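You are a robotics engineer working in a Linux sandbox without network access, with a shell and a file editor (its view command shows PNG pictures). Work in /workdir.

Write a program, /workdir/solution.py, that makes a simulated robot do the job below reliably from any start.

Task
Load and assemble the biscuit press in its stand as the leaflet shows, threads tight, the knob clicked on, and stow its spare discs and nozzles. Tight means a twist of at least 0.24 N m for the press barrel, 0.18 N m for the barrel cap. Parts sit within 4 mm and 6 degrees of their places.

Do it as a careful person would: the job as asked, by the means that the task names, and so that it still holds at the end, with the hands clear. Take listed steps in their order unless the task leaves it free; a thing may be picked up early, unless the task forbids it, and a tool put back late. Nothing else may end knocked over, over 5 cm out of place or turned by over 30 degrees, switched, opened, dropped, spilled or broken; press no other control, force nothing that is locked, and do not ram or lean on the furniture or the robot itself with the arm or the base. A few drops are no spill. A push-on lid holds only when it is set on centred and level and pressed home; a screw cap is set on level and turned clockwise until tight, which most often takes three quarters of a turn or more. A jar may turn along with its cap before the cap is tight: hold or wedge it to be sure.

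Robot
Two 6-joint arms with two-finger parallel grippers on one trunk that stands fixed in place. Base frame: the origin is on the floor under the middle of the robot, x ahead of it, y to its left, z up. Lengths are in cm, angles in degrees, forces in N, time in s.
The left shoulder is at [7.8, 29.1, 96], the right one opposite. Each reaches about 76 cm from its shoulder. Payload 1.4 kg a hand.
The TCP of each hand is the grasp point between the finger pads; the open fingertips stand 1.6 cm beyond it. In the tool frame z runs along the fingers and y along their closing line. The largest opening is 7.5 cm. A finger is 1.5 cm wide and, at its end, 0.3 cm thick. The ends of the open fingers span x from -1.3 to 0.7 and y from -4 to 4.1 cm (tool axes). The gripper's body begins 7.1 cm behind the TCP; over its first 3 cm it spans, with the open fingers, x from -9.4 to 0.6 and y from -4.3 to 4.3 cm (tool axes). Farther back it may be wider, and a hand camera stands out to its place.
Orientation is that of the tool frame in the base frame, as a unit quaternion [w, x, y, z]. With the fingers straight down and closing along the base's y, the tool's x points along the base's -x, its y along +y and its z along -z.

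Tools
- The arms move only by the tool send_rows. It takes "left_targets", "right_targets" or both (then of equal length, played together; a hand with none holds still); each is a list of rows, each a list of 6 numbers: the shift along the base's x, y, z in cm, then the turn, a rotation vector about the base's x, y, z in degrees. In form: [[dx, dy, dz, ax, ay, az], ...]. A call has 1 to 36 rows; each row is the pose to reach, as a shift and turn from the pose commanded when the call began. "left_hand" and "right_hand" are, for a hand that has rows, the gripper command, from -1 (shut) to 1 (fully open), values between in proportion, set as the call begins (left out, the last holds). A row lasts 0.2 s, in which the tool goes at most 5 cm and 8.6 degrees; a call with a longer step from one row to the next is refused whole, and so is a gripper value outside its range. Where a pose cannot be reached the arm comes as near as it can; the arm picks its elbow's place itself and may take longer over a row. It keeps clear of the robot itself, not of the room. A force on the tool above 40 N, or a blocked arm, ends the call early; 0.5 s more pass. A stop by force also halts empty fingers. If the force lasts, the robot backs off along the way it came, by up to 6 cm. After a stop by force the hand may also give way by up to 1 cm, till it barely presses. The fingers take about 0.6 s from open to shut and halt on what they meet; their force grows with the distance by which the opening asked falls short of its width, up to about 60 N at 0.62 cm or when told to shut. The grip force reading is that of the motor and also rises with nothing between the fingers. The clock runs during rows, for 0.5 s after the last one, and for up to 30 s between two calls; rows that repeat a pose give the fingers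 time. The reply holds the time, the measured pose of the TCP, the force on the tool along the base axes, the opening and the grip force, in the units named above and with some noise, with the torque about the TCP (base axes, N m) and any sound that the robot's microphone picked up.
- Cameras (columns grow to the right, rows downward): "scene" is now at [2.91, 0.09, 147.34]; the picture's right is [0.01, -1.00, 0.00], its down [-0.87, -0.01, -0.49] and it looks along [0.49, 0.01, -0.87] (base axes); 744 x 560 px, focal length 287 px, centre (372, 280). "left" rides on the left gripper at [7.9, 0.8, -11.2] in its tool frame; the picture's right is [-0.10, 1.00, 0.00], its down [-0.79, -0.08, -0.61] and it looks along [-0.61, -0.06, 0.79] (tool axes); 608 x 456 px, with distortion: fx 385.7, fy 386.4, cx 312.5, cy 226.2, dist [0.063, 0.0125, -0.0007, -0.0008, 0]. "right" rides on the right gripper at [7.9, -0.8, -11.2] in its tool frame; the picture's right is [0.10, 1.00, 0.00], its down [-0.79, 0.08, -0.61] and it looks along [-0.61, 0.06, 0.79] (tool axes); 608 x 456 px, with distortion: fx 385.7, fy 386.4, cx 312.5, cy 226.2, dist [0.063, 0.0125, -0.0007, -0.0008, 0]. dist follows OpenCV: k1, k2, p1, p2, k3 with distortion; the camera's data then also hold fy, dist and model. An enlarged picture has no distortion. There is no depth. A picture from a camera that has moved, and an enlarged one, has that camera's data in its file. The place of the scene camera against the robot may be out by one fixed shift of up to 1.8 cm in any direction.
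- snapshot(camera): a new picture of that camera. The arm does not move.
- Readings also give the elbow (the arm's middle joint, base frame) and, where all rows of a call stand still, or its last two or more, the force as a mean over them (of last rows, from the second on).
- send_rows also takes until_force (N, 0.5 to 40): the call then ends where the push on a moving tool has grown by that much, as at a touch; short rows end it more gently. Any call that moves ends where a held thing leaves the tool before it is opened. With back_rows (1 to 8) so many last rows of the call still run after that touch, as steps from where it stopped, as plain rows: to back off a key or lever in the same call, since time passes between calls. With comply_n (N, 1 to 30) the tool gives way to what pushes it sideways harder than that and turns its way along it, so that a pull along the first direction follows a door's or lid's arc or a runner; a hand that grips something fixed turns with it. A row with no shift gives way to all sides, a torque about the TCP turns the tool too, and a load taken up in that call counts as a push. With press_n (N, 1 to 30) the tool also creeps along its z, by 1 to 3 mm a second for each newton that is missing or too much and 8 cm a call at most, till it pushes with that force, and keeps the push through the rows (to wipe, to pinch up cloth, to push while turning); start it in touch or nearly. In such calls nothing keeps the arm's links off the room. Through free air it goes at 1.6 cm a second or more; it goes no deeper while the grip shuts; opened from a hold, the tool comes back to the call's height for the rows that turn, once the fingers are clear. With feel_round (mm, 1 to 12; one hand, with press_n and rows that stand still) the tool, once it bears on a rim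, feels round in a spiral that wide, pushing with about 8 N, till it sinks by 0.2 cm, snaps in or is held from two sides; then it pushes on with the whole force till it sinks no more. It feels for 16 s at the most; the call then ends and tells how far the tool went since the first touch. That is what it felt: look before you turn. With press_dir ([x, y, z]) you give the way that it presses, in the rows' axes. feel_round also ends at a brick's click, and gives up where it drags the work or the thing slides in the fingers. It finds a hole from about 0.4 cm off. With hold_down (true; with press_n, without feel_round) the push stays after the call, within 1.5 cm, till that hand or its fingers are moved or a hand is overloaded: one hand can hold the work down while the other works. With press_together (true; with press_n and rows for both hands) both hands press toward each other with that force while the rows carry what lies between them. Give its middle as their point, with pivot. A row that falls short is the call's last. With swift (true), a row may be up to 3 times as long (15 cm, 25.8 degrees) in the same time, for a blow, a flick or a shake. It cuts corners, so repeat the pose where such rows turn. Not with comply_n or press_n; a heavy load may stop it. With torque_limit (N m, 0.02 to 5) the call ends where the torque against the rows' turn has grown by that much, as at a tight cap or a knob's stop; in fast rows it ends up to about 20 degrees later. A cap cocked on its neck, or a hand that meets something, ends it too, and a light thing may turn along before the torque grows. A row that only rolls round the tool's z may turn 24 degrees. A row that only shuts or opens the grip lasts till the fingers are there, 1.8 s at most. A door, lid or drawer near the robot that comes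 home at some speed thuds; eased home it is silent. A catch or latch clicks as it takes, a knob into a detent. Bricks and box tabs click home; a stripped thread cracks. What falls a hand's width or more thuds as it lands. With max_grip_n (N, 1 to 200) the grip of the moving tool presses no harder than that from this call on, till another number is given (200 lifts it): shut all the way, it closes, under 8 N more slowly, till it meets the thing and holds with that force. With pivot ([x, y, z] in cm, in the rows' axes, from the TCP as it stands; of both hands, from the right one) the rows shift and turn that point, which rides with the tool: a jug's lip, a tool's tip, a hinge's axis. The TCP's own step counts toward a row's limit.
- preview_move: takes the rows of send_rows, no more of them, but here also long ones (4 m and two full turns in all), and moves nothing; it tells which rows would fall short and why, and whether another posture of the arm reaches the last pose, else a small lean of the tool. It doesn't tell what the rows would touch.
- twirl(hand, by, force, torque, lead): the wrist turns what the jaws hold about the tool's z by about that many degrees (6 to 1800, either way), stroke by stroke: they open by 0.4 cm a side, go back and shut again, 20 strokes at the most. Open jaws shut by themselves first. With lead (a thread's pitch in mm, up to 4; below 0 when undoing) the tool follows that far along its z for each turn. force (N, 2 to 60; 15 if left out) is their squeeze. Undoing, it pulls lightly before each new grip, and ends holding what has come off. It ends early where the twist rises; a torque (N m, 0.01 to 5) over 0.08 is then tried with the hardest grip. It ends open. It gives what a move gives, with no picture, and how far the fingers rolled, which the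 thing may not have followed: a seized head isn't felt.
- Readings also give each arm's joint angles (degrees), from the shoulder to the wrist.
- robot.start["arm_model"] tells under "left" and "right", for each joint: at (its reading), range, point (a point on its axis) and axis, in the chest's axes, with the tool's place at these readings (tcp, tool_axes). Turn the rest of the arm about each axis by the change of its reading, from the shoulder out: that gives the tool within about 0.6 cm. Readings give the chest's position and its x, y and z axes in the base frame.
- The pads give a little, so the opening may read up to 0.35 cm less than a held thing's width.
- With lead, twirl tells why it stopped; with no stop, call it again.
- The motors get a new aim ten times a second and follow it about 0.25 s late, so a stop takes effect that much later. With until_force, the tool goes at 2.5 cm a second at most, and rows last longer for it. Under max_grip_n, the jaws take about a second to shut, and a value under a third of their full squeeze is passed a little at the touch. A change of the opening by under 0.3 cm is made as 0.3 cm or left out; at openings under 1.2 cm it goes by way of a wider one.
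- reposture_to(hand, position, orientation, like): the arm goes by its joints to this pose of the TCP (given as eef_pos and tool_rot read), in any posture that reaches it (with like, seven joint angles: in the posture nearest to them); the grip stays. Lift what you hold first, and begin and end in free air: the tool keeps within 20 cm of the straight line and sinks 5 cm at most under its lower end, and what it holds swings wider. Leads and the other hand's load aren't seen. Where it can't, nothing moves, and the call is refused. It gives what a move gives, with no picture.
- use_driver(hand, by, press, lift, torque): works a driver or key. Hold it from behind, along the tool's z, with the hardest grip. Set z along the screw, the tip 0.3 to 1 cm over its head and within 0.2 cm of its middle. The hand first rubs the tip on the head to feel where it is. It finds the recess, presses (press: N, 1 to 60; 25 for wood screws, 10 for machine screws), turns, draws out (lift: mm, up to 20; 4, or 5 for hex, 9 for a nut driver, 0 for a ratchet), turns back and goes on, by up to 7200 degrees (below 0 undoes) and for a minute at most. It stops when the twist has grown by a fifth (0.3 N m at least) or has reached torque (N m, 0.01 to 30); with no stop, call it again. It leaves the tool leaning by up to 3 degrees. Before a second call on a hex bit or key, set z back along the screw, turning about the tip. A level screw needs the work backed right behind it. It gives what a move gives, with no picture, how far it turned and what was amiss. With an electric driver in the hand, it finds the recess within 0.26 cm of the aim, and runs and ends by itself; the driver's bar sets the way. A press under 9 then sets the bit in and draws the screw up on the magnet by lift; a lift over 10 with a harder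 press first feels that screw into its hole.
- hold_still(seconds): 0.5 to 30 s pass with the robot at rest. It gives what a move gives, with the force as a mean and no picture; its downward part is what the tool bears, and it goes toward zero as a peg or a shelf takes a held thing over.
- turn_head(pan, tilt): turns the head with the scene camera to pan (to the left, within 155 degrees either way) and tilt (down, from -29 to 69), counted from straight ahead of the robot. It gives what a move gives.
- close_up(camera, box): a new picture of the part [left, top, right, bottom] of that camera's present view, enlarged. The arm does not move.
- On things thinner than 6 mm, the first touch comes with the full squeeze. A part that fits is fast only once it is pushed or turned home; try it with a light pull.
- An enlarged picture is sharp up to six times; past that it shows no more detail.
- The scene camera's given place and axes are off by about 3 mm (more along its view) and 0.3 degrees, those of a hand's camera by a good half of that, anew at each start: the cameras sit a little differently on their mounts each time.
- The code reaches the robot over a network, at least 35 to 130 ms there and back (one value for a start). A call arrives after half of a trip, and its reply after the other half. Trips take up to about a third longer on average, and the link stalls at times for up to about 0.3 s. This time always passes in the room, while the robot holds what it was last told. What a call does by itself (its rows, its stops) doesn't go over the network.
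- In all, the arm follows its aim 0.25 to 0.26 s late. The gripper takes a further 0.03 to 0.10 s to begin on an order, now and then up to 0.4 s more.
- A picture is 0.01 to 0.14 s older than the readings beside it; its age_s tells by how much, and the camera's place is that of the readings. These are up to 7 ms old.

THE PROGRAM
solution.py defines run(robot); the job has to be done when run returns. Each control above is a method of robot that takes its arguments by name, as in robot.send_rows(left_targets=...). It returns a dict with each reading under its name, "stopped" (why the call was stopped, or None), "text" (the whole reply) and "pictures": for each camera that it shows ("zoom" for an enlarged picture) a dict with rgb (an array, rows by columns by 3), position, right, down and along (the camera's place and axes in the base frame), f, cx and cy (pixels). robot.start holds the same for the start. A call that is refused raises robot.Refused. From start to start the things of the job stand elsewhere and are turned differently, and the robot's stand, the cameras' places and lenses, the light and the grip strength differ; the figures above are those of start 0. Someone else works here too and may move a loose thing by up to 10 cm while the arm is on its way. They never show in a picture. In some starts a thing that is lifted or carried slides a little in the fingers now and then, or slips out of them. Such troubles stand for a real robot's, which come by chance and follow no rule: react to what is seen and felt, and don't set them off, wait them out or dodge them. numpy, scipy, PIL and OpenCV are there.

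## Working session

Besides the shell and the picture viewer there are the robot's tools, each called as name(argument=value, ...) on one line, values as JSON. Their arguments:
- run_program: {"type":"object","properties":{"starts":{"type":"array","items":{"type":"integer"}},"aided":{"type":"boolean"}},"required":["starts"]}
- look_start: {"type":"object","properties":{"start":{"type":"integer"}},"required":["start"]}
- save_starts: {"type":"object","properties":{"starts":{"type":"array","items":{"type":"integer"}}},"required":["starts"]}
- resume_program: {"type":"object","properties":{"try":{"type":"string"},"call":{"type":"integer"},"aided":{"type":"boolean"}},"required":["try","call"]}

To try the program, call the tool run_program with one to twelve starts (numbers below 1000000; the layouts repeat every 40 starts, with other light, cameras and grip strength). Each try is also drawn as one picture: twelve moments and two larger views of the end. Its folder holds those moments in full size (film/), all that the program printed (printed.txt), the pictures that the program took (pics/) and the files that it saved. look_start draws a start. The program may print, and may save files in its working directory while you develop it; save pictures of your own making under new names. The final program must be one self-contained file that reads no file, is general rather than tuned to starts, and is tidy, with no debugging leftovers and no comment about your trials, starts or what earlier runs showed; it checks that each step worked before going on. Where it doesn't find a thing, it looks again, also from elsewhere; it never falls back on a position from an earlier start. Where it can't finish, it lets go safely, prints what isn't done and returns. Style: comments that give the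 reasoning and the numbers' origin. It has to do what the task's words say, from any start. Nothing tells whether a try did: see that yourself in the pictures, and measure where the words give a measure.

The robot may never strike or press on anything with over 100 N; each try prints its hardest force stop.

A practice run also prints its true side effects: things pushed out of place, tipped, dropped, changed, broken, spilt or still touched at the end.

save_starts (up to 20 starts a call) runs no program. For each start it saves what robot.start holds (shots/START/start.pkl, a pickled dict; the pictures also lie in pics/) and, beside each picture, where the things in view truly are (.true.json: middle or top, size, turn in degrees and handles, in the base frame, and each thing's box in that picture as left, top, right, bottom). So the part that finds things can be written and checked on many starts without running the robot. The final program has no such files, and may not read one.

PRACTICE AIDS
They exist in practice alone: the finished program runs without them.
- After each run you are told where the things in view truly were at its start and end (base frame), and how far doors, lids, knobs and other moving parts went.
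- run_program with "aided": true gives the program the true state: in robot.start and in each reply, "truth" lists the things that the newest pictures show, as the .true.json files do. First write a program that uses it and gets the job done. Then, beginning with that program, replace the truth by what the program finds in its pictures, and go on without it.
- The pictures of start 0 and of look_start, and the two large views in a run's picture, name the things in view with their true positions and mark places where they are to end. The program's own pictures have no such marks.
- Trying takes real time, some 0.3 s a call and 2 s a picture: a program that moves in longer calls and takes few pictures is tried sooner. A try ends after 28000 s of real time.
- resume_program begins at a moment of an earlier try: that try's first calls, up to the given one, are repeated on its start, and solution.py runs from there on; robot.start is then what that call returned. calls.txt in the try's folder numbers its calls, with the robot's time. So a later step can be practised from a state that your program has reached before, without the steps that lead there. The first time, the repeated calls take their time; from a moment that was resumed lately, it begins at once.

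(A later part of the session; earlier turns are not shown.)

```bash
cd /workdir; cat src/e_arm.py src/f_plan.py
```

```text
# ---------------------------------------------------------------------------
# Arms. Moves are planned in joint angles, because the joints' friction and the
# errors of their readings both belong to single joints.
# ---------------------------------------------------------------------------

# Link lengths and joint ranges as robot.start["arm_model"] gives them.
UPPER_ARM, FOREARM, WRIST, HAND = 26.4, np.array([24.5, 0, 6]), 7.4, np.array([4.4, 0, 16.63])
LOWEST = np.array([-148, -88, 2, -88, 2, -118.0])
HIGHEST = np.array([173, 118, 175, 88, 178, 118.0])
DOWN = np.diag([-1.0, 1, -1])
PARKED = np.array([-45, 0, 95, 80, 90, 0.0])    # swung outward, clear of the head camera's view of the table
# Friction makes each joint stop this many degrees short of its aim, moving up and moving down.
DRAG = np.array([[0.35, 1.55, 0.75, 1.2, 1.05, 0.85], [0.35, 1.75, 1.45, 1.15, 1.05, 0.85]])
STIFFNESS = np.array([1.4, 1.4, 1.4, 0.42, 0.175, 0.175])       # N m for each degree that a joint trails its aim
FULL_OPENING = 7.5
TIP = np.array([0, 0, 1.6])     # midway between the fingertips' ends, in the tool frame


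class Failure(Exception):
    """A step did not work out."""


class Stopped(Failure):
    """The robot ended a move early."""


class Link:
    """The robot, with its latest readings at hand."""

    def __init__(self, robot):
        self.robot, self.reading = robot, dict(robot.start)

    def call(self, control, **arguments):
        try:
            reply = getattr(self.robot, control)(**arguments)
        except self.robot.Refused as refusal:
            raise Failure(f"the robot refused a call: {refusal}") from refusal
        self.reading.update(reply)
        return reply


class Arm:
    def __init__(self, link, name):
        self.link, self.name, self.side = link, name, 1 if name == "right" else -1
        self.base = np.array(link.reading["chest position"]) + (6, -30 * self.side, 0)
        self.aim, self.drag = self.joints, DRAG.copy()
        shot, q = link.reading["pictures"][name], self.read("tool_rot")
        self.mount = inv(pose(self.read("eef_pos"), Rotation.from_quat(np.roll(q, -1)).as_matrix())) @ camera_pose(shot)
        self.mount_doubt = spread(0.16, 0.15)
        # What the readings miss: an offset for each joint, a shift of the whole arm against the
        # head camera, and a small remainder that holds only near the posture of the last picture.
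        self.error = np.zeros(15)
        self.doubt = np.diag(np.r_[[2.5] * 6, [1.0] * 3, [0.15] * 3, [0.3] * 3] ** 2)
        self.looked_from = self.joints
        self.load, self.hold = None, None       # the part in the hand, and its pose in the tool frame
        self.taken_from, self.held_width = None, 0.0

    def read(self, key):
        return np.array(self.link.reading[f"{self.name}_{key}"], float)

    @property
    def joints(self):
        return np.delete(self.read("joint angles"), 2)

    @property
    def opening(self):
        return float(self.read("opening"))

    @property
    def touches(self):
        """Whether the hand bears on something. In free air the upward force reads within 1.2 N of zero."""
        return self.read("contact_force")[2] > 1.6

    def chain(self, q):
        """Elbow, wrist and tool pose for joint angles (or an array of them), taken at face value."""
        q0, q1, q2, q3, q4, q5 = np.moveaxis(q, -1, 0)
        turret = about(2, self.side * q0)
        elbow = self.base + turret @ (2 * X) + turret @ about(1, q1) @ (UPPER_ARM * Z)
        wrist = elbow + turret @ about(1, q1 + q2 - 90) @ FOREARM
        pitch = turret @ about(1, q1 + q2 + q3 - 180)
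        R = pitch @ about(0, self.side * (90 - q4)) @ about(2, -self.side * q5) @ DOWN
        return elbow, wrist, pose(wrist - pitch @ (WRIST * Z) + R @ HAND, R)

    def tool(self, q=None, error=None):
        """Where the tool truly is at these readings."""
        q, error = self.joints if q is None else q, self.error if error is None else error
        return nudged(self.chain(q + error[:6])[2], np.r_[error[6:9], 0, 0, 0] + error[9:])

    def solve(self, T):
        """The readings at which the tool truly is at T (NaN out of reach); undoes tool()."""
        T = nudged(T, -np.r_[self.error[6:9], 0, 0, 0] - self.error[9:])
        x, y, z = np.moveaxis(T[..., :3, 3] - T[..., :3, :3] @ HAND - self.base, -1, 0)
        azimuth = np.degrees(np.arctan2(y, x))
        M = about(2, -azimuth) @ T[..., :3, :3] @ DOWN
        pitch, roll = np.arctan2(M[..., 0, 2], M[..., 2, 2]), np.arctan2(M[..., 1, 0], M[..., 1, 1])
        out, up = np.hypot(x, y) - 2 + WRIST * np.sin(pitch), z + WRIST * np.cos(pitch)
        span, forearm = np.hypot(out, up), norm(FOREARM)
        with np.errstate(invalid="ignore"):
            q1 = np.arctan2(out, up) - np.arccos((UPPER_ARM ** 2 + span ** 2 - forearm ** 2) / (2 * UPPER_ARM * span))
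            q2 = np.arccos((span ** 2 - UPPER_ARM ** 2 - forearm ** 2) / (2 * UPPER_ARM * forearm))
        q2 = q2 + np.arctan2(FOREARM[2], FOREARM[0])
        q4 = np.pi / 2 + self.side * np.arcsin(np.clip(M[..., 1, 2], -1, 1))
        q = [self.side * np.radians(azimuth), q1, q2, pitch + np.pi - q1 - q2, q4, -self.side * roll]
        return np.degrees(np.stack(q, -1)) - self.error[:6]

    # -- learning the errors from pictures --

    def camera(self):
        """The hand camera's pose, its covariance, and how the pose depends on the errors."""
        kept = np.exp(-norm((self.joints - self.looked_from) / (40, 40, 40, 60, 60, 120)))
        fade = np.r_[np.ones(9), np.full(6, kept)]
        self.error, self.doubt = self.error * fade, self.doubt * np.outer(fade, fade)
        self.doubt[9:, 9:] += spread(0.15, 0.3) * (1 - kept ** 2) + spread(0.02, 0.04)
        self.looked_from = self.joints
        T = self.tool() @ self.mount
        H = np.array([step_between(T, self.tool(error=self.error + 0.01 * e) @ self.mount) for e in np.eye(15)]).T * 100
        return T, H @ self.doubt @ H.T, H

    def learn(self, expected, found, found_covariance):
        T, covariance, H = expected
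        gain = self.doubt @ H.T @ np.linalg.inv(covariance)
        self.error = self.error + gain @ step_between(T, found)
        self.doubt = self.doubt - gain @ (covariance - found_covariance) @ gain.T

    # -- moving --

    def play(self, aims, opening=None, **options):
        """Sends joint aims as rows, with more rows between them where a step would be too long."""
        if opening is not None:
            options[f"{self.name}_hand"] = float(np.clip(2 * opening / FULL_OPENING - 1, -1, 1))
        rows, last = [], self.aim
        for aim in aims:
            tenths = self.chain(np.linspace(last, aim, 11))[2]
            steps = np.array([step_between(a, b) for a, b in zip(tenths, tenths[1:])]) * 10
            count = int(max(norm(steps[:, :3], axis=1).max() / 4.5, norm(steps[:, 3:], axis=1).max() / 8)) + 1
            rows += list(np.linspace(last, aim, count + 1)[1:])
            last = aim
        for first in range(0, len(rows), 36):
            start, batch = self.chain(self.aim)[2], np.array(rows[first:first + 36])
            targets = [step_between(start, T).tolist() for T in self.chain(batch)[2]]
            reply = self.link.call("send_rows", **{f"{self.name}_targets": targets}, **options)
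            self.aim = batch[-1]
            if reply["stopped"]:
                self.reset_aim()
                raise Stopped(f"the {self.name} arm was stopped: {reply['stopped']}")
        return reply

    def reset_aim(self):
        """Rows count from the commanded pose, which a stop leaves a little uncertain; this commands a known one."""
        self.aim = self.joints
        T = self.chain(self.aim)[2]
        with suppress(Failure):
            self.link.call("reposture_to", hand=self.name, position=T[:3, 3].tolist(), like=self.read("joint angles").tolist(),
                           orientation=np.roll(Rotation.from_matrix(T[:3, :3]).as_quat(), 1).tolist())

    def lead(self, direction):
        """How far ahead of the joints the aim has to be for them to move that way."""
        return np.where(direction > 0, self.drag[0], self.drag[1]) * np.sign(direction)

    def rest(self, q):
        """The aim in the middle of the friction's dead band, where the joints stick firmly at q."""
        return q + (self.drag[0] - self.drag[1]) / 2

    def strain(self, q, force):
        """How far the aim has to lie beyond the joint angles q for the TCP to push with a force."""
        levers = np.degrees(self.chain(q + 0.01 * np.eye(6))[2][:, :3, 3] - self.chain(q)[2][:3, 3])       # in metres
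        return levers @ force / STIFFNESS

    def hardest_push(self, q):
        """The downward force at which the aim leads the TCP by 13 cm; not much later the arm counts as blocked."""
        return 13 * 20 / norm((self.chain(q + self.strain(q, -20 * Z))[2] - self.chain(q)[2])[:3, 3])

    def bear_down(self, path, force, **options):
        """Takes the joints from the first point of a path through the others, pushing straight down, and keeps the push."""
        aims = [q + self.lead(np.sign(q - before)) + self.strain(q, -force * Z) for before, q in zip(path, path[1:])]
        return self.play(aims + aims[-1:] * 2, **options)

    def follow(self, path, **options):
        """Takes the joints through a path, each led by its drag in the direction that it moves.
        What the joints miss at its end corrects the drag for the next move, unless something holds them up."""
        aims, at, way = [], self.joints, np.zeros(6)
        for q in path:
            moving = np.abs(q - at) > 0.06
            way = np.where(moving, np.sign(q - at), way)
            lead = np.where(way == 0, self.rest(np.zeros(6)), self.lead(way))
            if not aims:
                aims.append(at + lead)
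            at = np.where(moving, q, at)
            aims.append(at + lead)
        reply = self.play(aims + [aims[-1]] * 2 + [self.rest(at)], **options)
        if not self.touches:
            short = np.clip((at - self.joints) * way, -0.4, 0.4)
            self.drag = np.clip(self.drag + 0.6 * short * np.array([way > 0, way < 0]), 0.4 * DRAG, 1.3 * DRAG + 0.3)
        return reply

    def line(self, T, pitch=1.5, **options):
        """Takes the tool straight to T, by pitch (cm) a row."""
        start = self.tool()
        step = step_between(start, T)
        count = int(max(norm(step[:3]) / pitch, norm(step[3:]) / 5)) + 1
        path = self.solve(np.array([nudged(start, step * (k + 1) / count) for k in range(count)]))
        if np.isnan(path).any():
            raise Failure(f"the {self.name} arm cannot reach that far")
        return self.follow(path, **options)

    def by_wrist(self, q, point, goal):
        """q with the wrist's joints changed so that a point of the tool comes over goal, at much the same height."""
        def place(joints):
            return apply(self.tool(joints), point) * (1, 1, 0.6)
        J = np.array([place(q + e) - place(q) for e in np.eye(6)[3:]]).T
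        miss = np.r_[goal[:2] - place(q)[:2], 0]
        return q + np.r_[0, 0, 0, np.linalg.solve(J.T @ J + np.diag([0.002, 0.002, 0.02]), J.T @ miss)]

    def settle(self, T, point=TIP, tolerance=(0.06, 0.12)):
        """Creeps up on T until a point of the tool is within tolerance, sideways and in height. The big joints
        move in jerks of a millimetre or two, so the last bit is left to the wrist."""
        goal = apply(T, point)
        for _ in range(7):
            miss = goal - apply(self.tool(), point)
            if norm(miss[:2]) > 0.3 or abs(miss[2]) > tolerance[1] or norm(step_between(self.tool(), T)[3:]) > 1.2:
                self.line(T)
            elif norm(miss[:2]) > tolerance[0]:
                self.follow([self.by_wrist(self.joints, point, goal)])
            else:
                return
        if norm(goal - apply(self.tool(), point)) > 0.8:
            self.reset_aim()
            raise Failure(f"the {self.name} hand does not get where it should")

    def set_fingers(self, opening, force=200):
        self.play([self.aim] * (7 if opening == 0 else 3), opening, max_grip_n=force)

# ---------------------------------------------------------------------------
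# Planning: how to hold a part, and how to get there without touching anything.
# ---------------------------------------------------------------------------

# Balls (x, y, z, radius) that cover the hand in the tool frame, with a margin on all but the fingers.
FINGER_BALLS = np.array([(0.55, 0.14, 1.45, 0.16), (-0.6, 0.14, 1.45, 0.16), (0.45, 0.2, 0.6, 0.25), (-1.2, 0.2, 0.6, 0.25),
                         (0.35, 0.3, -0.6, 0.35), (-2.0, 0.3, -0.6, 0.35), (0.1, 0.7, -2.4, 0.7), (-2.8, 0.6, -2.4, 0.7),
                         (-0.3, 1.1, -4.8, 1.1), (-2.4, 1.0, -4.8, 1.1), (-4.5, 0.9, -4.8, 1.1)])
HAND_BALLS = np.array([(x, y, -8.9, 2.6) for x in (-7.7, -4.4, -1.1) for y in (-2.8, 0, 2.8)]
                      + [(x, y, -7.4, 1.0) for x in (-9.2, 0.4) for y in (-4.2, 4.2)]
                      + [(-4.4, 0, -13, 4.5), (-4.4, 0, -18, 5.0), (8.4, 0, -12.2, 2.9), (5.2, 0, -13, 1.8), (2, 0, -13.3, 1.8)])
# The robot's mounting plate overhangs the table. Its front edge, underside and top, as preview_move shows them:
PLATE_EDGE, PLATE_BOTTOM, PLATE_TOP = 16.0, 79.5, 85.5
LEAN = 0.5      # the leaflets lean back by this much for each cm of height


def drawn_up(tool, height):
    """A tool pose raised by so much: straight up or, near the robot, along the fingers and out from under its plate."""
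    along = tool[..., :3, 2] / np.minimum(tool[..., 2:3, 2], -0.7)
    return pose(height * np.where(tool[..., :1, 3] < PLATE_EDGE + 8, along, Z)) @ tool


def past_plate(eyes, points):
    """By how much lines of sight from above pass the front edge of the robot's plate."""
    to_eyes = eyes - points
    return points[..., 0] + to_eyes[..., 0] * (PLATE_TOP - points[..., 2]) / np.maximum(to_eyes[..., 2], 1) - PLATE_EDGE


def hand_balls(opening):
    fingers = FINGER_BALLS + (0, opening / 2, 0, 0)
    return np.vstack([fingers, fingers * (1, -1, 1, 1), HAND_BALLS])


def load_balls(part, hold):
    """Balls round the corners of a part that sits at pose hold in the tool frame."""
    corners = np.vstack([solid.corners[::2] for solid in part.solids] + [Z * part.height / 2])
    return np.c_[apply(hold, corners), np.full(len(corners), 0.05)]


def arm_balls(arm, q, balls):
    """Centres and radii of the hand's balls and of three round the forearm, at each set of joint angles."""
    elbow, wrist, _ = arm.chain(q + arm.error[:6])
    links = np.stack([wrist + share * (elbow - wrist) for share in (0, 0.3, 0.6)], 1) + arm.error[6:9]
    centres = np.concatenate([apply(arm.tool(q), balls[:, :3]), links], 1)
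    return centres.reshape(-1, 3), np.tile(np.r_[balls[:, 3], 5.5, 5, 5], len(q))


def gaps_to(body, centres, radii):
    """How far each ball is from a body; only roughly if that is more than 3 cm."""
    local = apply(inv(body.pose), centres)
    gaps = norm(np.maximum(np.maximum(body.corners.min(0) - local, local - body.corners.max(0)), 0), axis=1) - radii
    near = np.flatnonzero(gaps < 3)
    if len(near):
        exact = np.min([(local[near] @ s.planes[:, :3].T - s.planes[:, 3]).max(1) for s in body.solids], axis=0)
        gaps[near] = np.maximum(exact - radii[near], np.where(gaps[near] > -radii[near], gaps[near], -np.inf))
    return gaps


class Room:
    """Everything a hand has to keep clear of."""
    CELL, CORNER, SHAPE = 0.5, np.array([5.0, -75.0]), (190, 320)       # a map of the table top

    def __init__(self, parts):
        self.parts, self.table = parts, None
        self.backdrop = np.full(self.SHAPE, 50.0)       # distance to the foot of the leaflets and the wall
        self.bare = np.zeros(self.SHAPE)                # distance to the nearest spot that is not bare table
        self.beyond = np.zeros(self.SHAPE)              # distance beyond the table's edge
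        self.busy = {}                                  # balls round an arm that stays at its work, by arm

    def look_up(self, chart, xy):
        cells = ((xy - self.CORNER) / self.CELL + 0.5).astype(int)
        return chart[np.clip(cells[..., 0], 0, self.SHAPE[0] - 1), np.clip(cells[..., 1], 0, self.SHAPE[1] - 1)]

    def bodies(self, *left_out):
        return [p for p in self.parts.values() if p.pose is not None and not p.held and p not in left_out]

    def clearance(self, arm, q, balls, bodies):
        """The least gap between the arm, at each set of joint angles, and the room."""
        centres, radii = arm_balls(arm, q, balls)
        height = centres[:, 2] - self.table
        gaps = np.minimum(height, self.look_up(self.backdrop, centres[:, :2] - np.outer(LEAN * height, (1, 0)))) - radii
        for body in bodies:
            gaps = np.minimum(gaps, gaps_to(body, centres, radii))
        for other in self.busy.keys() - {arm}:
            gaps = np.minimum(gaps, (cdist(centres, self.busy[other][0]) - self.busy[other][1]).min(1) - radii)
        gaps = gaps.reshape(len(q), -1).min(1)
        # The robot keeps 0.5 cm between the hand and its own plate and shoulder, and judges that by the joints' aims.
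        for joints in (q + DRAG[0] * (0, 1, 1, 0, 0, 0), q + arm.error[:6]):
            own = apply(arm.chain(joints)[2], balls[:, :3])
            to_plate = np.hypot(np.maximum(own[..., 0] - PLATE_EDGE, 0), own[..., 2] - own[..., 2].clip(PLATE_BOTTOM, PLATE_TOP))
            own = own - arm.base
            to_shoulder = np.hypot(np.maximum(norm(own[..., :2], axis=-1) - 6.3, 0), own[..., 2] - own[..., 2].clip(-10, 2))
            gaps = np.minimum(gaps, ((np.minimum(to_plate, to_shoulder) - balls[:, 3]).min(1) - 0.6) / 2)
        return gaps

    def cost(self, arm, poses, balls, bodies, margin=0.6):
        """How awkward each tool pose is: inf if out of reach or colliding, else from 0 up."""
        q = arm.solve(poses.reshape(-1, 4, 4))
        slack = np.nan_to_num(np.minimum(q - LOWEST, HIGHEST - q), nan=-1.0)
        slack[:, 2] -= 22       # near full stretch the elbow has to turn far for the smallest move
        cost, fine = np.full(len(q), np.inf), slack.min(1) > 3
        if fine.any():
            gap = self.clearance(arm, q[fine], balls, bodies)
            low = apply(poses.reshape(-1, 4, 4)[fine], HAND_BALLS[:, :3])[..., 2] - HAND_BALLS[:, 3] - self.table
            cost[fine] = (np.where(gap > 0, 0, np.inf) + (np.clip(1 - gap / margin, 0, 1)) ** 2
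                          + np.clip(1 - low.min(1) / 4, 0, 1) * 2      # things of other jobs are up to 4 cm high
                          + (np.clip(1 - slack[fine] / (15, 15, 30, 12, 15, 15), 0, 1) ** 2).sum(1) * 2)
        return cost.reshape(poses.shape[:-2])

    def route(self, arm, goal, balls, bodies):
        """Joint angles that lead to goal clear of the room: straight, or over one or two points higher up."""
        start, scale = arm.joints, np.array([1, 1, 0.8, 0.5, 0.4, 0.25])
        at_ends = self.clearance(arm, np.array([start, goal]), balls, bodies)

        def passable(points):
            q = np.vstack([np.linspace(a, b, int(np.abs((b - a) * scale).max() / 1.5) + 2) for a, b in zip(points, points[1:])])
            way = np.r_[0, np.cumsum(norm(np.diff(arm.chain(q)[2][:, :3, 3], axis=0), axis=1))]
            needed = np.minimum(1.5, np.minimum(at_ends[0] + 0.25 * way, at_ends[1] + 0.25 * (way[-1] - way)) - 0.2)
            return (self.clearance(arm, q, balls, bodies) > needed).all()

        if passable([start, goal]):
            return [goal]
        random = np.random.default_rng(0)
        for size in (0.5, 1, 2):
            shares = random.uniform(-0.1, 1.1, (60, 1)).clip(0, 1)
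            vias = start + shares * (goal - start) + size * random.normal((0, -10, -2, 4, 0, 0), (7, 8, 10, 12, 8, 14), (60, 6))
            vias = np.vstack([vias] + [arm.solve(lifted(arm.tool(q), size * h)) for q in (start, goal) for h in (4, 7, 10)])
            vias = vias[((vias > LOWEST + (2, 2, 22, 2, 2, 2)) & (vias < HIGHEST - 2)).all(1)]
            vias = vias[self.clearance(arm, vias, balls, bodies) > 1.5] if len(vias) else vias
            firsts = [v for v in vias if passable([start, v, v])]
            options = [[v] for v in firsts] + [[v, w] for v in firsts[-12:] for w in vias[-12:]]
            options.sort(key=lambda o: norm(np.diff([start, *o, goal], axis=0) * scale, axis=1).sum() + 10 * len(o))
            for option in options:
                if passable([start, *option, goal]):
                    return [*option, goal]
        return None


def rim_grips(part, tilt, heights=None):
    """Tool poses in a part's frame that close across its axis, tilted about the closing line by up to so
    many degrees from straight down its axis. Returns them, a cost that prefers deep grips, and the opening."""
    R = about(2, 90) @ about(1, np.arange(-tilt, tilt + 1, 7.5)) @ DOWN        # closing along x, across the ring's flats
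    grips, costs = [], []
    for height in heights or [part.grip]:
        for share in (1, 0.6, 0.3) if part.reach > 0.5 and height == part.grip else (1,):
            # The pads widen backward, so the middle of a deep grip lies behind the TCP.
            grips.append(pose(Z * height + R @ (np.array([0.3, 0, 1]) * part.reach * share - TIP), R))
            costs.append(np.full(len(R), 3 * (1 - share) + (height != part.grip)))
    return np.concatenate(grips), np.concatenate(costs), part.width


def face_grips(disc):
    """Tool poses in a disc's frame that pinch it by its faces, the tips 0.3 cm short of its centre."""
    R = np.array([about(1, -90) @ about(2, turn) for turn in (90, -90)])
    return pose(Z * disc.grip - R @ (TIP + 0.3 * Z), R), np.zeros(2), disc.height


def likenesses(part):
    """The turns after which a part is the same: about its axis and, if it is two-sided, end over end."""
    spins = upright((0, 0, 0), np.arange(0, 360, part.period or 10))
    return np.concatenate([spins, spins @ pose(Z * part.height, about(0, 180))]) if part.two_sided else spins
```

```bash
cd /workdir; cat src/g_survey.py src/h_world.py
```

```text
# ---------------------------------------------------------------------------
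# Finding things: the head camera maps the table, the hand cameras look closely.
# ---------------------------------------------------------------------------

FOUND = 0.42            # a fit with a lower score shows something else
TRACKED = 0.22          # the same for a fit that begins close to where the thing has to be
USUAL_TABLE = 73.0      # only where the search begins: the stand's apparent size gives the true height


def lying(shift, turn=10.0, lean=0.3):
    """Covariance of a thing on a level top: free to slide and turn, not to rise."""
    return spread((shift, shift, 0.03 + 0.02 * lean), (lean, lean, turn))


def neighbours(picture, body, bodies):
    """Those bodies that may hide this one in the picture or border on it."""
    def cone(b):
        to_middle = apply(b.pose, b.corners.mean(0)) - picture.pose[:3, 3]
        return to_middle, np.degrees(norm(np.ptp(b.corners, axis=0)) / 2 / norm(to_middle))
    direction, width = cone(body)
    return [b for b in bodies if b is not body and (b.held or angle(cone(b)[0], direction) < width + cone(b)[1] + 4)]


def covered_by(picture, bodies, margin):
    """Mask of the pixels that show these bodies, grown by margin pixels."""
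    mask = np.zeros(picture.size[::-1], np.uint8)
    for body in bodies:
        for solid in body.solids:
            corners = apply(inv(picture.pose) @ body.pose, solid.corners)
            if corners[:, 2].max() > 1:
                cv2.fillConvexPoly(mask, cv2.convexHull(picture.project(corners).clip(-3000, 3000).astype(np.int32)), 1)
    return cv2.dilate(mask, np.ones((2 * margin + 1,) * 2, np.uint8)) > 0


def blobs(heat, radius):
    """How much a map stands out at each place as a spot of that radius; wide areas and long lines don't."""
    heat = cv2.GaussianBlur(heat, (0, 0), 0.6 * radius)
    grid = np.stack(np.meshgrid(*map(np.arange, heat.shape[::-1])), -1)
    steps = ring_points(2 * radius, 0, 12)[:6, :2]
    return heat - np.max([sample(heat, grid + step) + sample(heat, grid - step) for step in steps], axis=0) / 2


def search(picture, part, rests, room, bodies):
    """Fits of a part in each of its resting poses at the spots of its colour."""
    columns, rows = np.meshgrid(*[np.arange(0, n, 4) for n in picture.size])
    grid = np.stack([columns, rows], -1)
    ground = picture.at_height(grid, room.table + 0.7 * part.mark).reshape(*rows.shape, 3)
    size = min(part.radius, 7) * picture.focal[0] / 4 / np.median(norm(ground - picture.pose[:3, 3], axis=2))
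    heat, table = picture.likeness(part.colour), picture.likeness("table")
    if part.colour == "steel":      # it mirrors the table, so only its edges amid bare table give it away
        heat = heat * np.clip(np.hypot(*np.gradient(picture.light)) * 25 - 0.4, 0, 1) * cv2.blur(table, (int(20 * size) + 1,) * 2)
    if part.colour == "white":      # glare makes the pale table nearly white too
        heat = heat * (1 - table)
    taken = covered_by(picture, [b for b in bodies if b.held or b.colour == part.colour or part.colour in ("steel", "white")], 3)
    heat, fits = blobs(cv2.blur(heat * ~taken, (4, 4))[rows, columns], size), []
    # What stands right before a leaflet blends with it on the map, hence the 3 cm of grace.
    heat *= (room.look_up(room.backdrop, ground[..., :2] - (3, 0)) > 0) & (room.look_up(room.beyond, ground[..., :2]) < 4)
    for _ in range(3 if part.radius > 5 else 5):
        peak = np.unravel_index(heat.argmax(), heat.shape)
        if heat[peak] < 0.015:
            break
        heat[norm(grid - grid[peak], axis=2) < 4 * 1.5 * size] = 0
        trials = []
        for rest in rests:
            level = abs(rest[2, 2]) > 0.999
            spot = picture.at_height(grid[peak], room.table + apply(rest, Z * part.mark)[2])[0]
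            for yaw in np.arange(0, max(part.period, 1) if level else 360, 10 if level else 15):
                body = Body(part.solids, upright((*spot[:2], room.table), yaw) @ rest)
                trials.append(Fit(picture, body, lying(3, 10, 0.3 if level else 3), neighbours(picture, body, bodies))
                              .slide(min(0.6 * part.radius, 2.2) + 0.6))
        fits += [fit.refine() for fit in sorted(trials, key=lambda f: -f.score)[:3] if fit.score > 0.2]
    return fits


def merit(fit, part):
    """How surely a fit shows a part: borne out from end to end, wholly in view, and amid bare table."""
    in_view = fit.framed ** 2 * min(fit.seen / (2 * np.ptp(fit.body.corners, axis=0).max()), 1)
    doubts = sum(norm(apply(fit.pose, Z * part.height / 2) - place) < 2 for place in part.not_at)
    return 0.7 ** doubts * fit.score * np.sqrt(min(fit.evenness / 0.8, 1)) * in_view * min(0.4 + fit.colour_share(-1), 1)


def chart_table(room, picture, bodies):
    """Marks from an overview where the table is bare, and where it ends at a leaflet or the wall."""
    cells = np.stack(np.meshgrid(*map(np.arange, room.SHAPE), indexing="ij"), -1) * room.CELL + room.CORNER
    pixels = picture.pixel(np.c_[cells.reshape(-1, 2), np.full(cells[..., 0].size, room.table)]).reshape(cells.shape)
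    top = ((norm(picture.hue, axis=2) < 0.1) & (picture.light > -0.7)).astype(np.float32)
    top = cv2.morphologyEx((sample(top, pixels) > 0.5).astype(np.uint8), cv2.MORPH_OPEN, np.ones((3, 5), np.uint8))
    top |= sample(covered_by(picture, bodies, 4).astype(np.float32), pixels) > 0.5
    top = cv2.morphologyEx(top, cv2.MORPH_CLOSE, np.ones((7, 7), np.uint8))
    _, labels, stats, _ = cv2.connectedComponentsWithStats(top)
    top = labels == 1 + stats[1:, cv2.CC_STAT_AREA].argmax()
    in_front = np.maximum.accumulate(top[::-1], axis=0)[::-1] | ~top.any(0)
    outline = cv2.fillConvexPoly(np.ones(room.SHAPE, np.uint8), cv2.convexHull(cv2.findNonZero(top.astype(np.uint8))), 0)
    room.bare, room.beyond = distance_transform_edt(top) * room.CELL, distance_transform_edt(outline) * room.CELL
    room.backdrop = distance_transform_edt(in_front, (0.89, 1)) * room.CELL


class World:
    """What is known of the room, and the looks and free moves that keep it up to date."""

    def __init__(self, robot):
        self.link, self.parts = Link(robot), make_parts()
        self.arms = [Arm(self.link, name) for name in ("left", "right")]
        self.room, self.stand, self.hues = Room(self.parts), self.parts["stand"], {}

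    def picture(self, camera, box=None):
        if box is None:
            shot = self.link.call("snapshot", camera=camera)["pictures"][camera]
        else:
            shot = self.link.call("close_up", camera=camera, box=[float(edge) for edge in box])["pictures"]["zoom"]
        picture = Picture(shot, self.hues.get(camera))
        self.hues.setdefault(camera, picture.table_hue)
        return picture

    # -- the head camera --

    def enlarged(self, centre, half):
        """The head camera's close-up of the table within half (cm, along x and y) of a point."""
        view = self.overview
        corners = view.pixel([(centre[0] + i * half[0], centre[1] + j * half[1], self.room.table) for i in (-1, 1) for j in (-1, 1)])
        size = np.minimum(max(np.ptp(corners, axis=0) / (4, 3)) * np.array([4, 3]), view.size)
        low = np.clip((corners.min(0) + corners.max(0) - size) / 2, 0, view.size - size)
        return self.picture("scene", [*low, *(low + size)])

    def tiles(self):
        """Close-ups of all that the arms can reach: 15 to 75 cm ahead and some 50 cm to either side."""
        return [self.enlarged((x, y), (21, 31)) for x in (33, 58) for y in (-20, 26)]

    def accept(self, part, fits):
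        """Takes a part's pose from the best of some fits and returns that fit, if it is good enough."""
        best = max(fits, key=lambda fit: merit(fit, part), default=None)
        if best is None or merit(best, part) < FOUND:
            part.pose = None
            return None
        part.pose = best.pose
        if part.name == "drying block":
            self.spot_discs(best.picture)
        if part.name == "dough" and part.carrier:
            part.carrier.pose = part.pose @ inv(part.laid_out)
        return best

    def spot(self, pictures, part, others=()):
        """Searches pictures for a part: as it was laid out or, once it has been handled, however it may lie."""
        if part.laid_out is None:
            part.carrier = None
        rests, bodies = resting_poses(part) if part.laid_out is None else [part.laid_out], self.room.bodies(part) + list(others)
        return self.accept(part, [fit for picture in pictures for fit in search(picture, part, rests, self.room, bodies)])

    def spot_discs(self, picture):
        """The discs start on the drying block: one flat on its pedestal, two on edge in its slots."""
        rack = self.parts["drying block"]
        places = [pose((*PEDESTAL, 2.2))] + [on_edge(*slot, 1.2) for slot in BLOCK_SLOTS]
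        discs = [part for part in self.parts.values() if part.carrier is rack]

        def fits(turn):
            turned_rack = Body(rack.solids, rack.pose @ upright((0, 0, 0), turn))
            return turned_rack.pose, [max((Fit(picture, Body(disc.solids, turned_rack.pose @ place), lying(0.4, 2, 2), [turned_rack])
                                           .slide(0.8).refine() for place in places), key=lambda f: f.score) for disc in discs]

        rack.pose, found = max(fits(0), fits(180), key=lambda option: sum(fit.score for fit in option[1]))
        for disc, fit in zip(discs, found):
            disc.pose = fit.pose if fit.score > TRACKED else None

    def missing(self):
        """The things to search for. The saucer and the discs are found by way of the dough and the drying block."""
        rack = self.parts["drying block"]
        return [part for part in self.parts.values()
                if part.pose is None and part.name != "saucer" and not (part.carrier is rack and rack.pose is None)]

    def spot_missing(self, pictures, others=()):
        for part in self.missing():
            self.spot(pictures, part, others)

    def survey(self):
        """Finds the table and the parts with the head camera, the arms swung out of its way; then calibrates the arms."""
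        room = self.room
        for arm in self.arms:
            arm.follow(np.linspace(arm.joints, PARKED, 4)[1:])
        self.link.call("turn_head", pan=0, tilt=58)
        self.overview, room.table = self.picture("scene"), USUAL_TABLE
        chart_table(room, self.overview, [])
        tiles = self.tiles()
        fit = self.spot(tiles, self.stand)
        if not fit:
            raise Failure("the stand is not in sight")
        fit = Fit(fit.picture, self.stand, spread(3, (0.2, 0.2, 3)), []).refine()
        self.stand.pose, room.table = upright(fit.pose[:3, 3], heading(fit.pose[:3, 0])), fit.pose[2, 3]
        self.spot_missing(tiles)
        chart_table(room, self.overview, room.bodies())
        for arm in self.arms:
            self.calibrate(arm)

    def look_round(self):
        """Checks with the head camera where the loose things are, and searches for those that are gone."""
        for arm in self.arms:
            self.park(arm)
        tiles = self.tiles()
        for part in self.room.bodies():
            in_plain_view = part.pose is not None and part.pose[0, 3] > PLATE_EDGE + 7      # the plate hides what is nearer
            if in_plain_view and part.seat is None and part.name != "saucer" and part.carrier is not self.parts["drying block"]:
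                others = self.room.bodies(part)
                self.accept(part, [Fit(tile, part, lying(0.7, 5), neighbours(tile, part, others)).slide(1.0).refine() for tile in tiles])
            elif part.not_at and norm(part.middle - part.not_at[-1]) < 1:
                part.pose = None
        self.spot_missing(tiles)
        if self.stand.pose is None:
            raise Failure("the stand is not in sight")
        self.move_with_stand()

    def find_missing(self):
        """Searches the table with the hands' cameras, first where the head camera can't see."""
        for x, y in ((19, 4), (19, 20), (19, 36), (36, 2), (36, 18), (36, 36), (56, 6), (56, 26)):
            for arm in self.arms:
                if not self.missing():
                    return
                for picture in self.views(arm, np.array([x, -arm.side * y, self.room.table]), 32, 1):
                    picture.pose = arm.tool() @ arm.mount
                    self.spot_missing([picture], self.in_view(arm)[-1:])
        for part in self.missing():
            if part.period != 360:      # perhaps it has fallen over
                part.laid_out = None

    # -- free moves --

    def balls(self, arm):
        hand = hand_balls(arm.opening)
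        return np.vstack([hand, load_balls(arm.load, arm.hold)]) if arm.load else hand

    def go(self, arm, q):
        path = None if np.isnan(q).any() else self.room.route(arm, q, self.balls(arm), self.room.bodies())
        if path is None:
            raise Failure(f"no clear way for the {arm.name} arm")
        arm.follow(path)

    def park(self, arm):
        if arm not in self.room.busy and np.abs(arm.joints - PARKED).max() > 3:
            self.go(arm, PARKED)

    def bring(self, arm, T):
        """Takes a hand to T, the other arm out of the way first."""
        self.park(self.arms[arm is self.arms[0]])
        if norm(step_between(arm.tool(), T)) > 0.1:
            self.go(arm, arm.solve(T))

    # -- the hand cameras --

    def in_view(self, arm):
        """All that a hand's camera may see, its own fingers and their load included."""
        if arm.load:
            arm.load.pose = arm.tool() @ arm.hold
        hand = Body(finger_solids(arm.opening), arm.tool(), held=True)
        return self.room.bodies() + [hand] + [arm.load] * bool(arm.load)

    def sight(self, arm, picture, part, covariance, reach):
        """Fits a part that stands in the room, and corrects both its pose and the arm's errors by that."""
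        expected = arm.camera()
        picture.pose = expected[0]
        fit = Fit(picture, part, covariance, neighbours(picture, part, self.in_view(arm)), expected[1]).slide(reach).refine()
        if fit.score < TRACKED or fit.seen < min(2 * part.radius, 8):
            return False
        arm.learn(expected, fit.camera, fit.camera_covariance)
        picture.pose = arm.tool() @ arm.mount
        part.pose = picture.pose @ inv(fit.camera) @ fit.pose
        return True

    def sight_stand(self, arm, picture, shift=0.1, reach=1.0):
        found = self.sight(arm, picture, self.stand, spread((shift, shift, 0.01), (0.01, 0.01, 4 * shift)), reach)
        self.move_with_stand()
        return found

    def sight_work(self, arm, part):
        """Takes a look at the stand or, where that is out of view, at a part that sits in it."""
        picture = self.picture(arm.name)
        if not self.sight_stand(arm, picture):
            before = part.pose
            self.sight(arm, picture, part, spread((0.1, 0.1, 0.3), 0.3), 0.6)
            self.stand.pose = pose((part.pose - before)[:3, 3]) @ self.stand.pose
            self.move_with_stand()

    def move_with_stand(self):
        self.stand.pose = upright((*self.stand.pose[:2, 3], self.room.table), heading(self.stand.pose[:3, 0]))
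        for part in self.parts.values():
            if part.seat is not None:
                part.pose = self.stand.pose @ part.seat

    def sight_load(self, arm, picture):
        """Measures how the load sits in the hand. It can slide and pivot between the pads, but hardly across them."""
        picture.pose, axes = arm.tool() @ arm.mount, block_diag(*[arm.tool()[:3, :3]] * 2)
        others = neighbours(picture, arm.load, self.in_view(arm))
        fit = Fit(picture, arm.load, axes @ spread((0.3, 0.2, 0.15), (1, 3, 2)) @ axes.T, others).slide(0.6).refine()
        if fit.score > TRACKED:
            arm.hold, arm.load.pose = inv(arm.tool()) @ fit.pose, fit.pose
        return fit.score > TRACKED

    def sight_fingers(self, arm, picture):
        """The camera sits some 2 mm from its given place on the hand; the fingers in its picture show how."""
        picture.pose = arm.mount
        fit = Fit(picture, Body(finger_solids(arm.opening), pose()), EXACT, [], arm.mount_doubt).slide(0.6).refine()
        if fit.score > FOUND:
            arm.mount, arm.mount_doubt = fit.camera, fit.camera_covariance + spread(0.02, 0.02)

    def views(self, arm, point, distance, count):
        """Takes the hand's camera to so many viewpoints in turn, each from another side, and yields their pictures of a point."""
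        R = (about(2, np.arange(0, 360, 15))[:, None] @ about(1, np.array([-30, -15, 0, 15, 30])) @ DOWN).reshape(-1, 3, 3)
        sights = arm.mount[:3, 3] + distance * unit(np.array([-0.45, 0, 0.9]))      # between the fingers, ahead of their tips
        tools = pose(point - R @ sights, R)
        steep = angle_from_down(R @ unit(sights - arm.mount[:3, 3]))
        costs = self.room.cost(arm, tools, hand_balls(FULL_OPENING), self.room.bodies(), 5) * 3 + ((steep - 25) / 20) ** 2
        costs += np.clip(7 - past_plate((tools @ arm.mount)[:, :3, 3], point), 0, None) ** 2 / 3
        for _ in range(count if np.isfinite(costs.min()) else 0):
            best = tools[costs.argmin()]
            costs += [4 * np.exp(-(norm(step_between(best, T)[3:]) / 50) ** 2) for T in tools]
            self.bring(arm, best)
            yield self.picture(arm.name)

    def look_out(self, arm, tool, seat, part=None):
        """A pose near tool from which the hand's camera sees the stand around a seat, and the top of a part in it."""
        marks = [apply(self.stand.pose, ring_points(3.4, BOARD + 0.7, 12, seat[:2, 3]))]
        if part:
            marks.append(apply(part.pose, part.corners[part.corners[:, 2] > part.height - 0.05][::2]))
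        riders = [(b.solids, inv(arm.tool() @ arm.mount) @ b.pose) for b in self.in_view(arm) if b.held]
        back = unit(tool[:3, 0] * (1, 1, 0))
        shifts = np.array([a * back + b * np.cross(Z, back) for a in (0, -2, -4, 3, 6, 9, 12, 16) for b in (0, -3.5, 3.5)])
        tools = pose(shifts) @ tool
        costs = 0.02 * norm(shifts, axis=1) + 0.02 * self.room.cost(arm, tools, self.balls(arm), self.room.bodies())
        for k in np.flatnonzero(np.isfinite(costs)):
            view = inv(tools[k] @ arm.mount)
            placed = riders + [(b.solids, view @ b.pose) for b in self.room.bodies() if b.name != "barrel"]
            for points in (apply(view, mark) for mark in marks):
                framed = (np.abs(points[:, :2]) < points[:, 2:] * (0.72, 0.52)).all(1)
                costs[k] -= min((framed & (cast(placed, unit(points))[0] > norm(points, axis=1) - 0.4)).mean(), 0.45)
        return tools[costs.argmin()]

    def calibrate(self, arm):
        """Looks at the stand from two postures, which shows most of what an arm's joint readings miss."""
        seen = 0
        for picture in self.views(arm, self.stand.middle, 30, 6):
            self.sight_fingers(arm, picture)
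            seen += self.sight_stand(arm, picture, 0.02, 1.5 if seen else 6)
            if seen == 2:
                return
        if not seen:
            raise Failure(f"the {arm.name} hand's camera does not find the stand")
```

```bash
cd /workdir; cat src/i_handle.py
```

```text
# ---------------------------------------------------------------------------
# Handling: picking a part up, and setting it down or into its place.
# ---------------------------------------------------------------------------

HOVER = 4.0     # a hand stops this far above its work to look


def spiral(count, pitch):
    """The shift for a further try at a hole. The tries spread evenly, like the seeds in a sunflower."""
    return about(2, 137.5 * count) @ X * pitch * np.sqrt(count)


class Grasp:
    """One way to move a part: the arm, the tool's pose in the part's frame, the opening that the part
    asks for, and the part's pose where it is let go."""

    def __init__(self, arm, grip, width, target, cost):
        self.arm, self.grip, self.width, self.target, self.cost = arm, grip, width, target, cost


class Handler(World):
    def grip_costs(self, arm, poses, grips, opening, rise, bodies):
        """What each grip costs on a part at each pose, there and on the way up from there."""
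        tools, balls = poses[:, None] @ grips, hand_balls(opening)
        costs = self.room.cost(arm, tools, balls, bodies) + (angle_from_down(tools[..., :3, 2]) / 31) ** 2
        costs += 2.0 * (past_plate((tools @ arm.mount)[..., :3, 3], tools[..., :3, 3]) < 2)     # the camera would be blind
        for height in (1.5, rise):
            fine = np.isfinite(costs)
            if fine.any():
                costs[fine] += 0.4 * self.room.cost(arm, drawn_up(tools[fine], height), balls, bodies)
        return costs

    def plan(self, part, source, targets, rise, choice, target_costs=0.0):
        """The best grasp that takes a part from the source pose to one of the targets by one of a choice of grips,
        or None. The part's symmetry leaves the hand's direction free at either end, so each is chosen by itself."""
        (grips, costs, width), alike = choice, likenesses(part)
        sources, ends = source @ alike, (np.array(targets)[:, None] @ alike).reshape(-1, 4, 4)
        best, others = None, self.room.bodies(part)
        for arm in self.arms:
            take = self.grip_costs(arm, sources, grips, min(width + 2, FULL_OPENING), HOVER + 1, others + [Body(part.solids, source)])
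            usable = np.isfinite(take).any(0)
            if not usable.any():
                continue
            put = self.grip_costs(arm, ends, grips[usable], width + 0.8, rise, others)
            put += np.repeat(np.broadcast_to(target_costs, len(targets)), len(alike))[:, None]
            total = costs[usable] + take[:, usable].min(0) + put.min(0)
            k = total.argmin()
            if np.isfinite(total[k]) and (best is None or total[k] < best.cost):
                turn = alike[take[:, usable][:, k].argmin()]
                best = Grasp(arm, turn @ grips[usable][k], width, ends[put[:, k].argmin()] @ inv(turn), total[k])
        return best

    def free_spots(self, part):
        """Upright poses on bare table, well apart from each other and from all things."""
        room = self.room
        xy = np.stack(np.meshgrid(np.arange(24, 62, 2.0), np.arange(-36, 42, 2.0)), -1).reshape(-1, 2)
        points = np.c_[xy, np.full(len(xy), room.table + 0.3)]
        space = np.min([gaps_to(body, points, np.zeros(len(xy))) for body in room.bodies(part)] + [room.look_up(room.bare, xy)], axis=0)
        worth = np.minimum(space - part.radius, 5) - 0.06 * norm(xy - (part.middle + self.stand.middle)[:2] / 2, axis=1)
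        worth[space < part.radius + 1.2] = -np.inf
        spots = []
        while len(spots) < 14 and np.isfinite(worth.max()):
            spots.append(pose((*xy[worth.argmax()], room.table)))
            worth[norm(xy - spots[-1][:2, 3], axis=1) < 7] = -np.inf
        return spots

    def stage(self, part, target, rise):
        """Stands a part upright on a free spot from which a hand can take it on to the target.
        Where no hand can do that in one go, lays it on its side in a way that makes it possible."""
        def costs(sources, targets, height, choice):
            return [getattr(self.plan(part, source, ends, height, choice), "cost", np.inf) for source, ends in zip(sources, targets)]

        spots = self.free_spots(part)
        onward = np.array(costs(spots, [[target]] * len(spots), rise, rim_grips(part, 45)))
        anyhow = rim_grips(part, 135, (part.grip, 5.0, 1.5) if part.name == "barrel" else None)
        grasp = self.plan(part, part.pose, spots, HOVER, anyhow, onward) if spots else None
        if grasp is None:
            sides = [(spots[k] @ upright((0, 0, 0), yaw) @ rest, k) for k in np.argsort(onward)[:3] for yaw in range(0, 360, 45)
                     for rest in resting_poses(part) if abs(rest[2, 2]) < 0.5]
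            if sides:
                poses, ks = zip(*sides)
                further = costs(poses, [[spots[k]] for k in ks], HOVER, rim_grips(part, 75))
                grasp = self.plan(part, part.pose, poses, HOVER, anyhow, further + onward[list(ks)])
        if grasp is None:
            raise Failure(f"no hand can take the {part.name} where it lies")
        self.pick(part, grasp)
        self.set_down(grasp.arm, grasp.target)

    def set_down(self, arm, target):
        part = arm.load
        self.bring(arm, lifted(target, 2.5) @ inv(arm.hold))
        self.sight_load(arm, self.picture(arm.name))
        arm.settle(lifted(target, 0.8) @ inv(arm.hold), tolerance=(0.15, 0.4))
        self.lower(arm, lifted(target, -0.3) @ inv(arm.hold))
        self.release(arm, arm.opening + 1.6, HOVER)
        part.pose = pose((*part.pose[:2, 3], target[2, 3]), target[:3, :3])

    def sight_loose(self, arm, picture, part, shift, reach):
        """Fits a part that stands free; whatever it stands on is taken to have moved with it."""
        before = part.pose
        found = self.sight(arm, picture, part, lying(shift, 8, 0.3 if part.tilt < 5 else 2), reach)
        for other in self.room.bodies(part):
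            if part.carrier and part.carrier in (other, other.carrier):
                other.pose = pose((part.pose - before)[:3, 3] * (1, 1, 0)) @ other.pose
        return found

    def pick(self, part, grasp):
        arm = grasp.arm
        arm.set_fingers(min(grasp.width + 2, FULL_OPENING))

        def hover_and_look(shift, reach):
            self.bring(arm, drawn_up(part.pose @ grasp.grip, HOVER + 1))
            return self.sight_loose(arm, self.picture(arm.name), part, shift, reach)

        too_flat = angle_from_down((part.pose @ grasp.grip @ arm.mount)[:3, 2]) > 55       # no view to measure by
        if too_flat or not hover_and_look(1.0, 2.5):
            if not any(self.sight_loose(arm, picture, part, 1.0, 2.5) for picture in self.views(arm, part.middle, 24, 2)):
                part.not_at.append(part.middle)
                raise Failure(f"the {part.name} is not where it was")
            hover_and_look(0.3, 0.8)
        arm.settle(drawn_up(part.pose @ grasp.grip, 2.5), tolerance=(0.15, 0.4))
        arm.line(part.pose @ grasp.grip, 0.6)
        self.sight_loose(arm, self.picture(arm.name), part, 0.3, 0.8)
        arm.settle(part.pose @ grasp.grip, tolerance=(0.1, 0.15))
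        arm.set_fingers(0, part.squeeze)
        if not -min(part.give, grasp.width / 2) < arm.opening - grasp.width < 0.3:
            raise Failure(f"the fingers did not close on the {part.name}")
        # The pads centre the part between them.
        arm.hold = inv(arm.tool()) @ part.pose
        arm.hold[1, 3] -= apply(arm.hold, Z * part.grip)[1]
        arm.load, arm.taken_from, arm.held_width = part, part.pose, arm.opening
        part.held, part.seat, part.carrier, part.laid_out = True, None, None, None
        arm.line(drawn_up(arm.tool(), HOVER), 0.8)

    def release(self, arm, opening, rise):
        part = arm.load
        part.pose, part.held, arm.load = arm.tool() @ arm.hold, False, None
        arm.set_fingers(min(opening, FULL_OPENING), part.squeeze)
        arm.line(drawn_up(arm.tool(), rise), 0.8)

    def lower(self, arm, tool, rim=0.0, hop=0.07):
        """Lowers the hand in short steps until it is at the pose tool or bears on something, and returns
        the height that is left. Above a rim of the given height the wrist keeps the load over its goal.
        Should it hang on that rim, it hops along a spiral: sliding would only drag the loose work along."""
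        foot = arm.hold[:3, 3] if arm.load else TIP
        goal, hops, stuck, lowest = apply(tool, foot), 0, 0, np.inf
        while True:
            height = apply(arm.tool(), foot)[2] - goal[2]
            stuck, lowest = (0, height) if height < lowest - 0.1 else (stuck + 1, lowest)
            bears = stuck > 1 and arm.touches or stuck > 3
            inside = height < rim - 0.6 or height < 0.3
            if height < 0.05 or bears and (inside or rim < 0.5 or hops == 6):
                return height
            rise = -min(0.5 if inside else 0.3, height + 0.1) - 0.25 * stuck      # a stuck joint needs a longer pull
            if bears:
                hops, lowest, rise = hops + 1, np.inf, 0.5
            wander = spiral(hops, hop)
            if inside:
                arm.line(pose(wander + Z * (height + rise)) @ tool, 0.25)
            else:
                arm.follow([arm.by_wrist(arm.solve(lifted(arm.tool(), rise)), foot, goal + wander)])

    def aim(self, arm, seat, height, receiver):
        """Brings the load over its seat at a height, correcting by what the hand's camera sees of both.
        Returns the pose that it is to be lowered to."""
        part = arm.load
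        self.bring(arm, self.look_out(arm, lifted(self.stand.pose @ seat, height + 1.5) @ inv(arm.hold), seat, receiver))
        received = receiver is None
        for look in range(4):
            picture = self.picture(arm.name)
            if not self.sight_stand(arm, picture) and not look:
                raise Failure("the stand is not where it was")
            if receiver:
                if self.sight(arm, picture, receiver, spread((0.05, 0.05, 0.03), (0.8, 0.8, 1) if receiver.name == "plunger" else 0.3), 0.4):
                    receiver.seat, received = inv(self.stand.pose) @ receiver.pose, True
                seat = pose(np.r_[apply(receiver.seat, Z * receiver.height)[:2], seat[2, 3]], seat[:3, :3])
            self.sight_load(arm, picture)
            target = self.stand.pose @ seat
            miss = part.pose[:3, 3] - lifted(target, height)[:3, 3]
            if norm(miss[:2]) > 1.5:
                arm.line(lifted(target, height + 1) @ inv(arm.hold))
            arm.settle(lifted(target, height) @ inv(arm.hold), apply(arm.hold, np.zeros(3)), (0.1, 0.3))
            if look and norm(miss) < 0.5:
                break
        if not received:
            raise Failure(f"the {receiver.name} is not seen in its place")
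        return target
```

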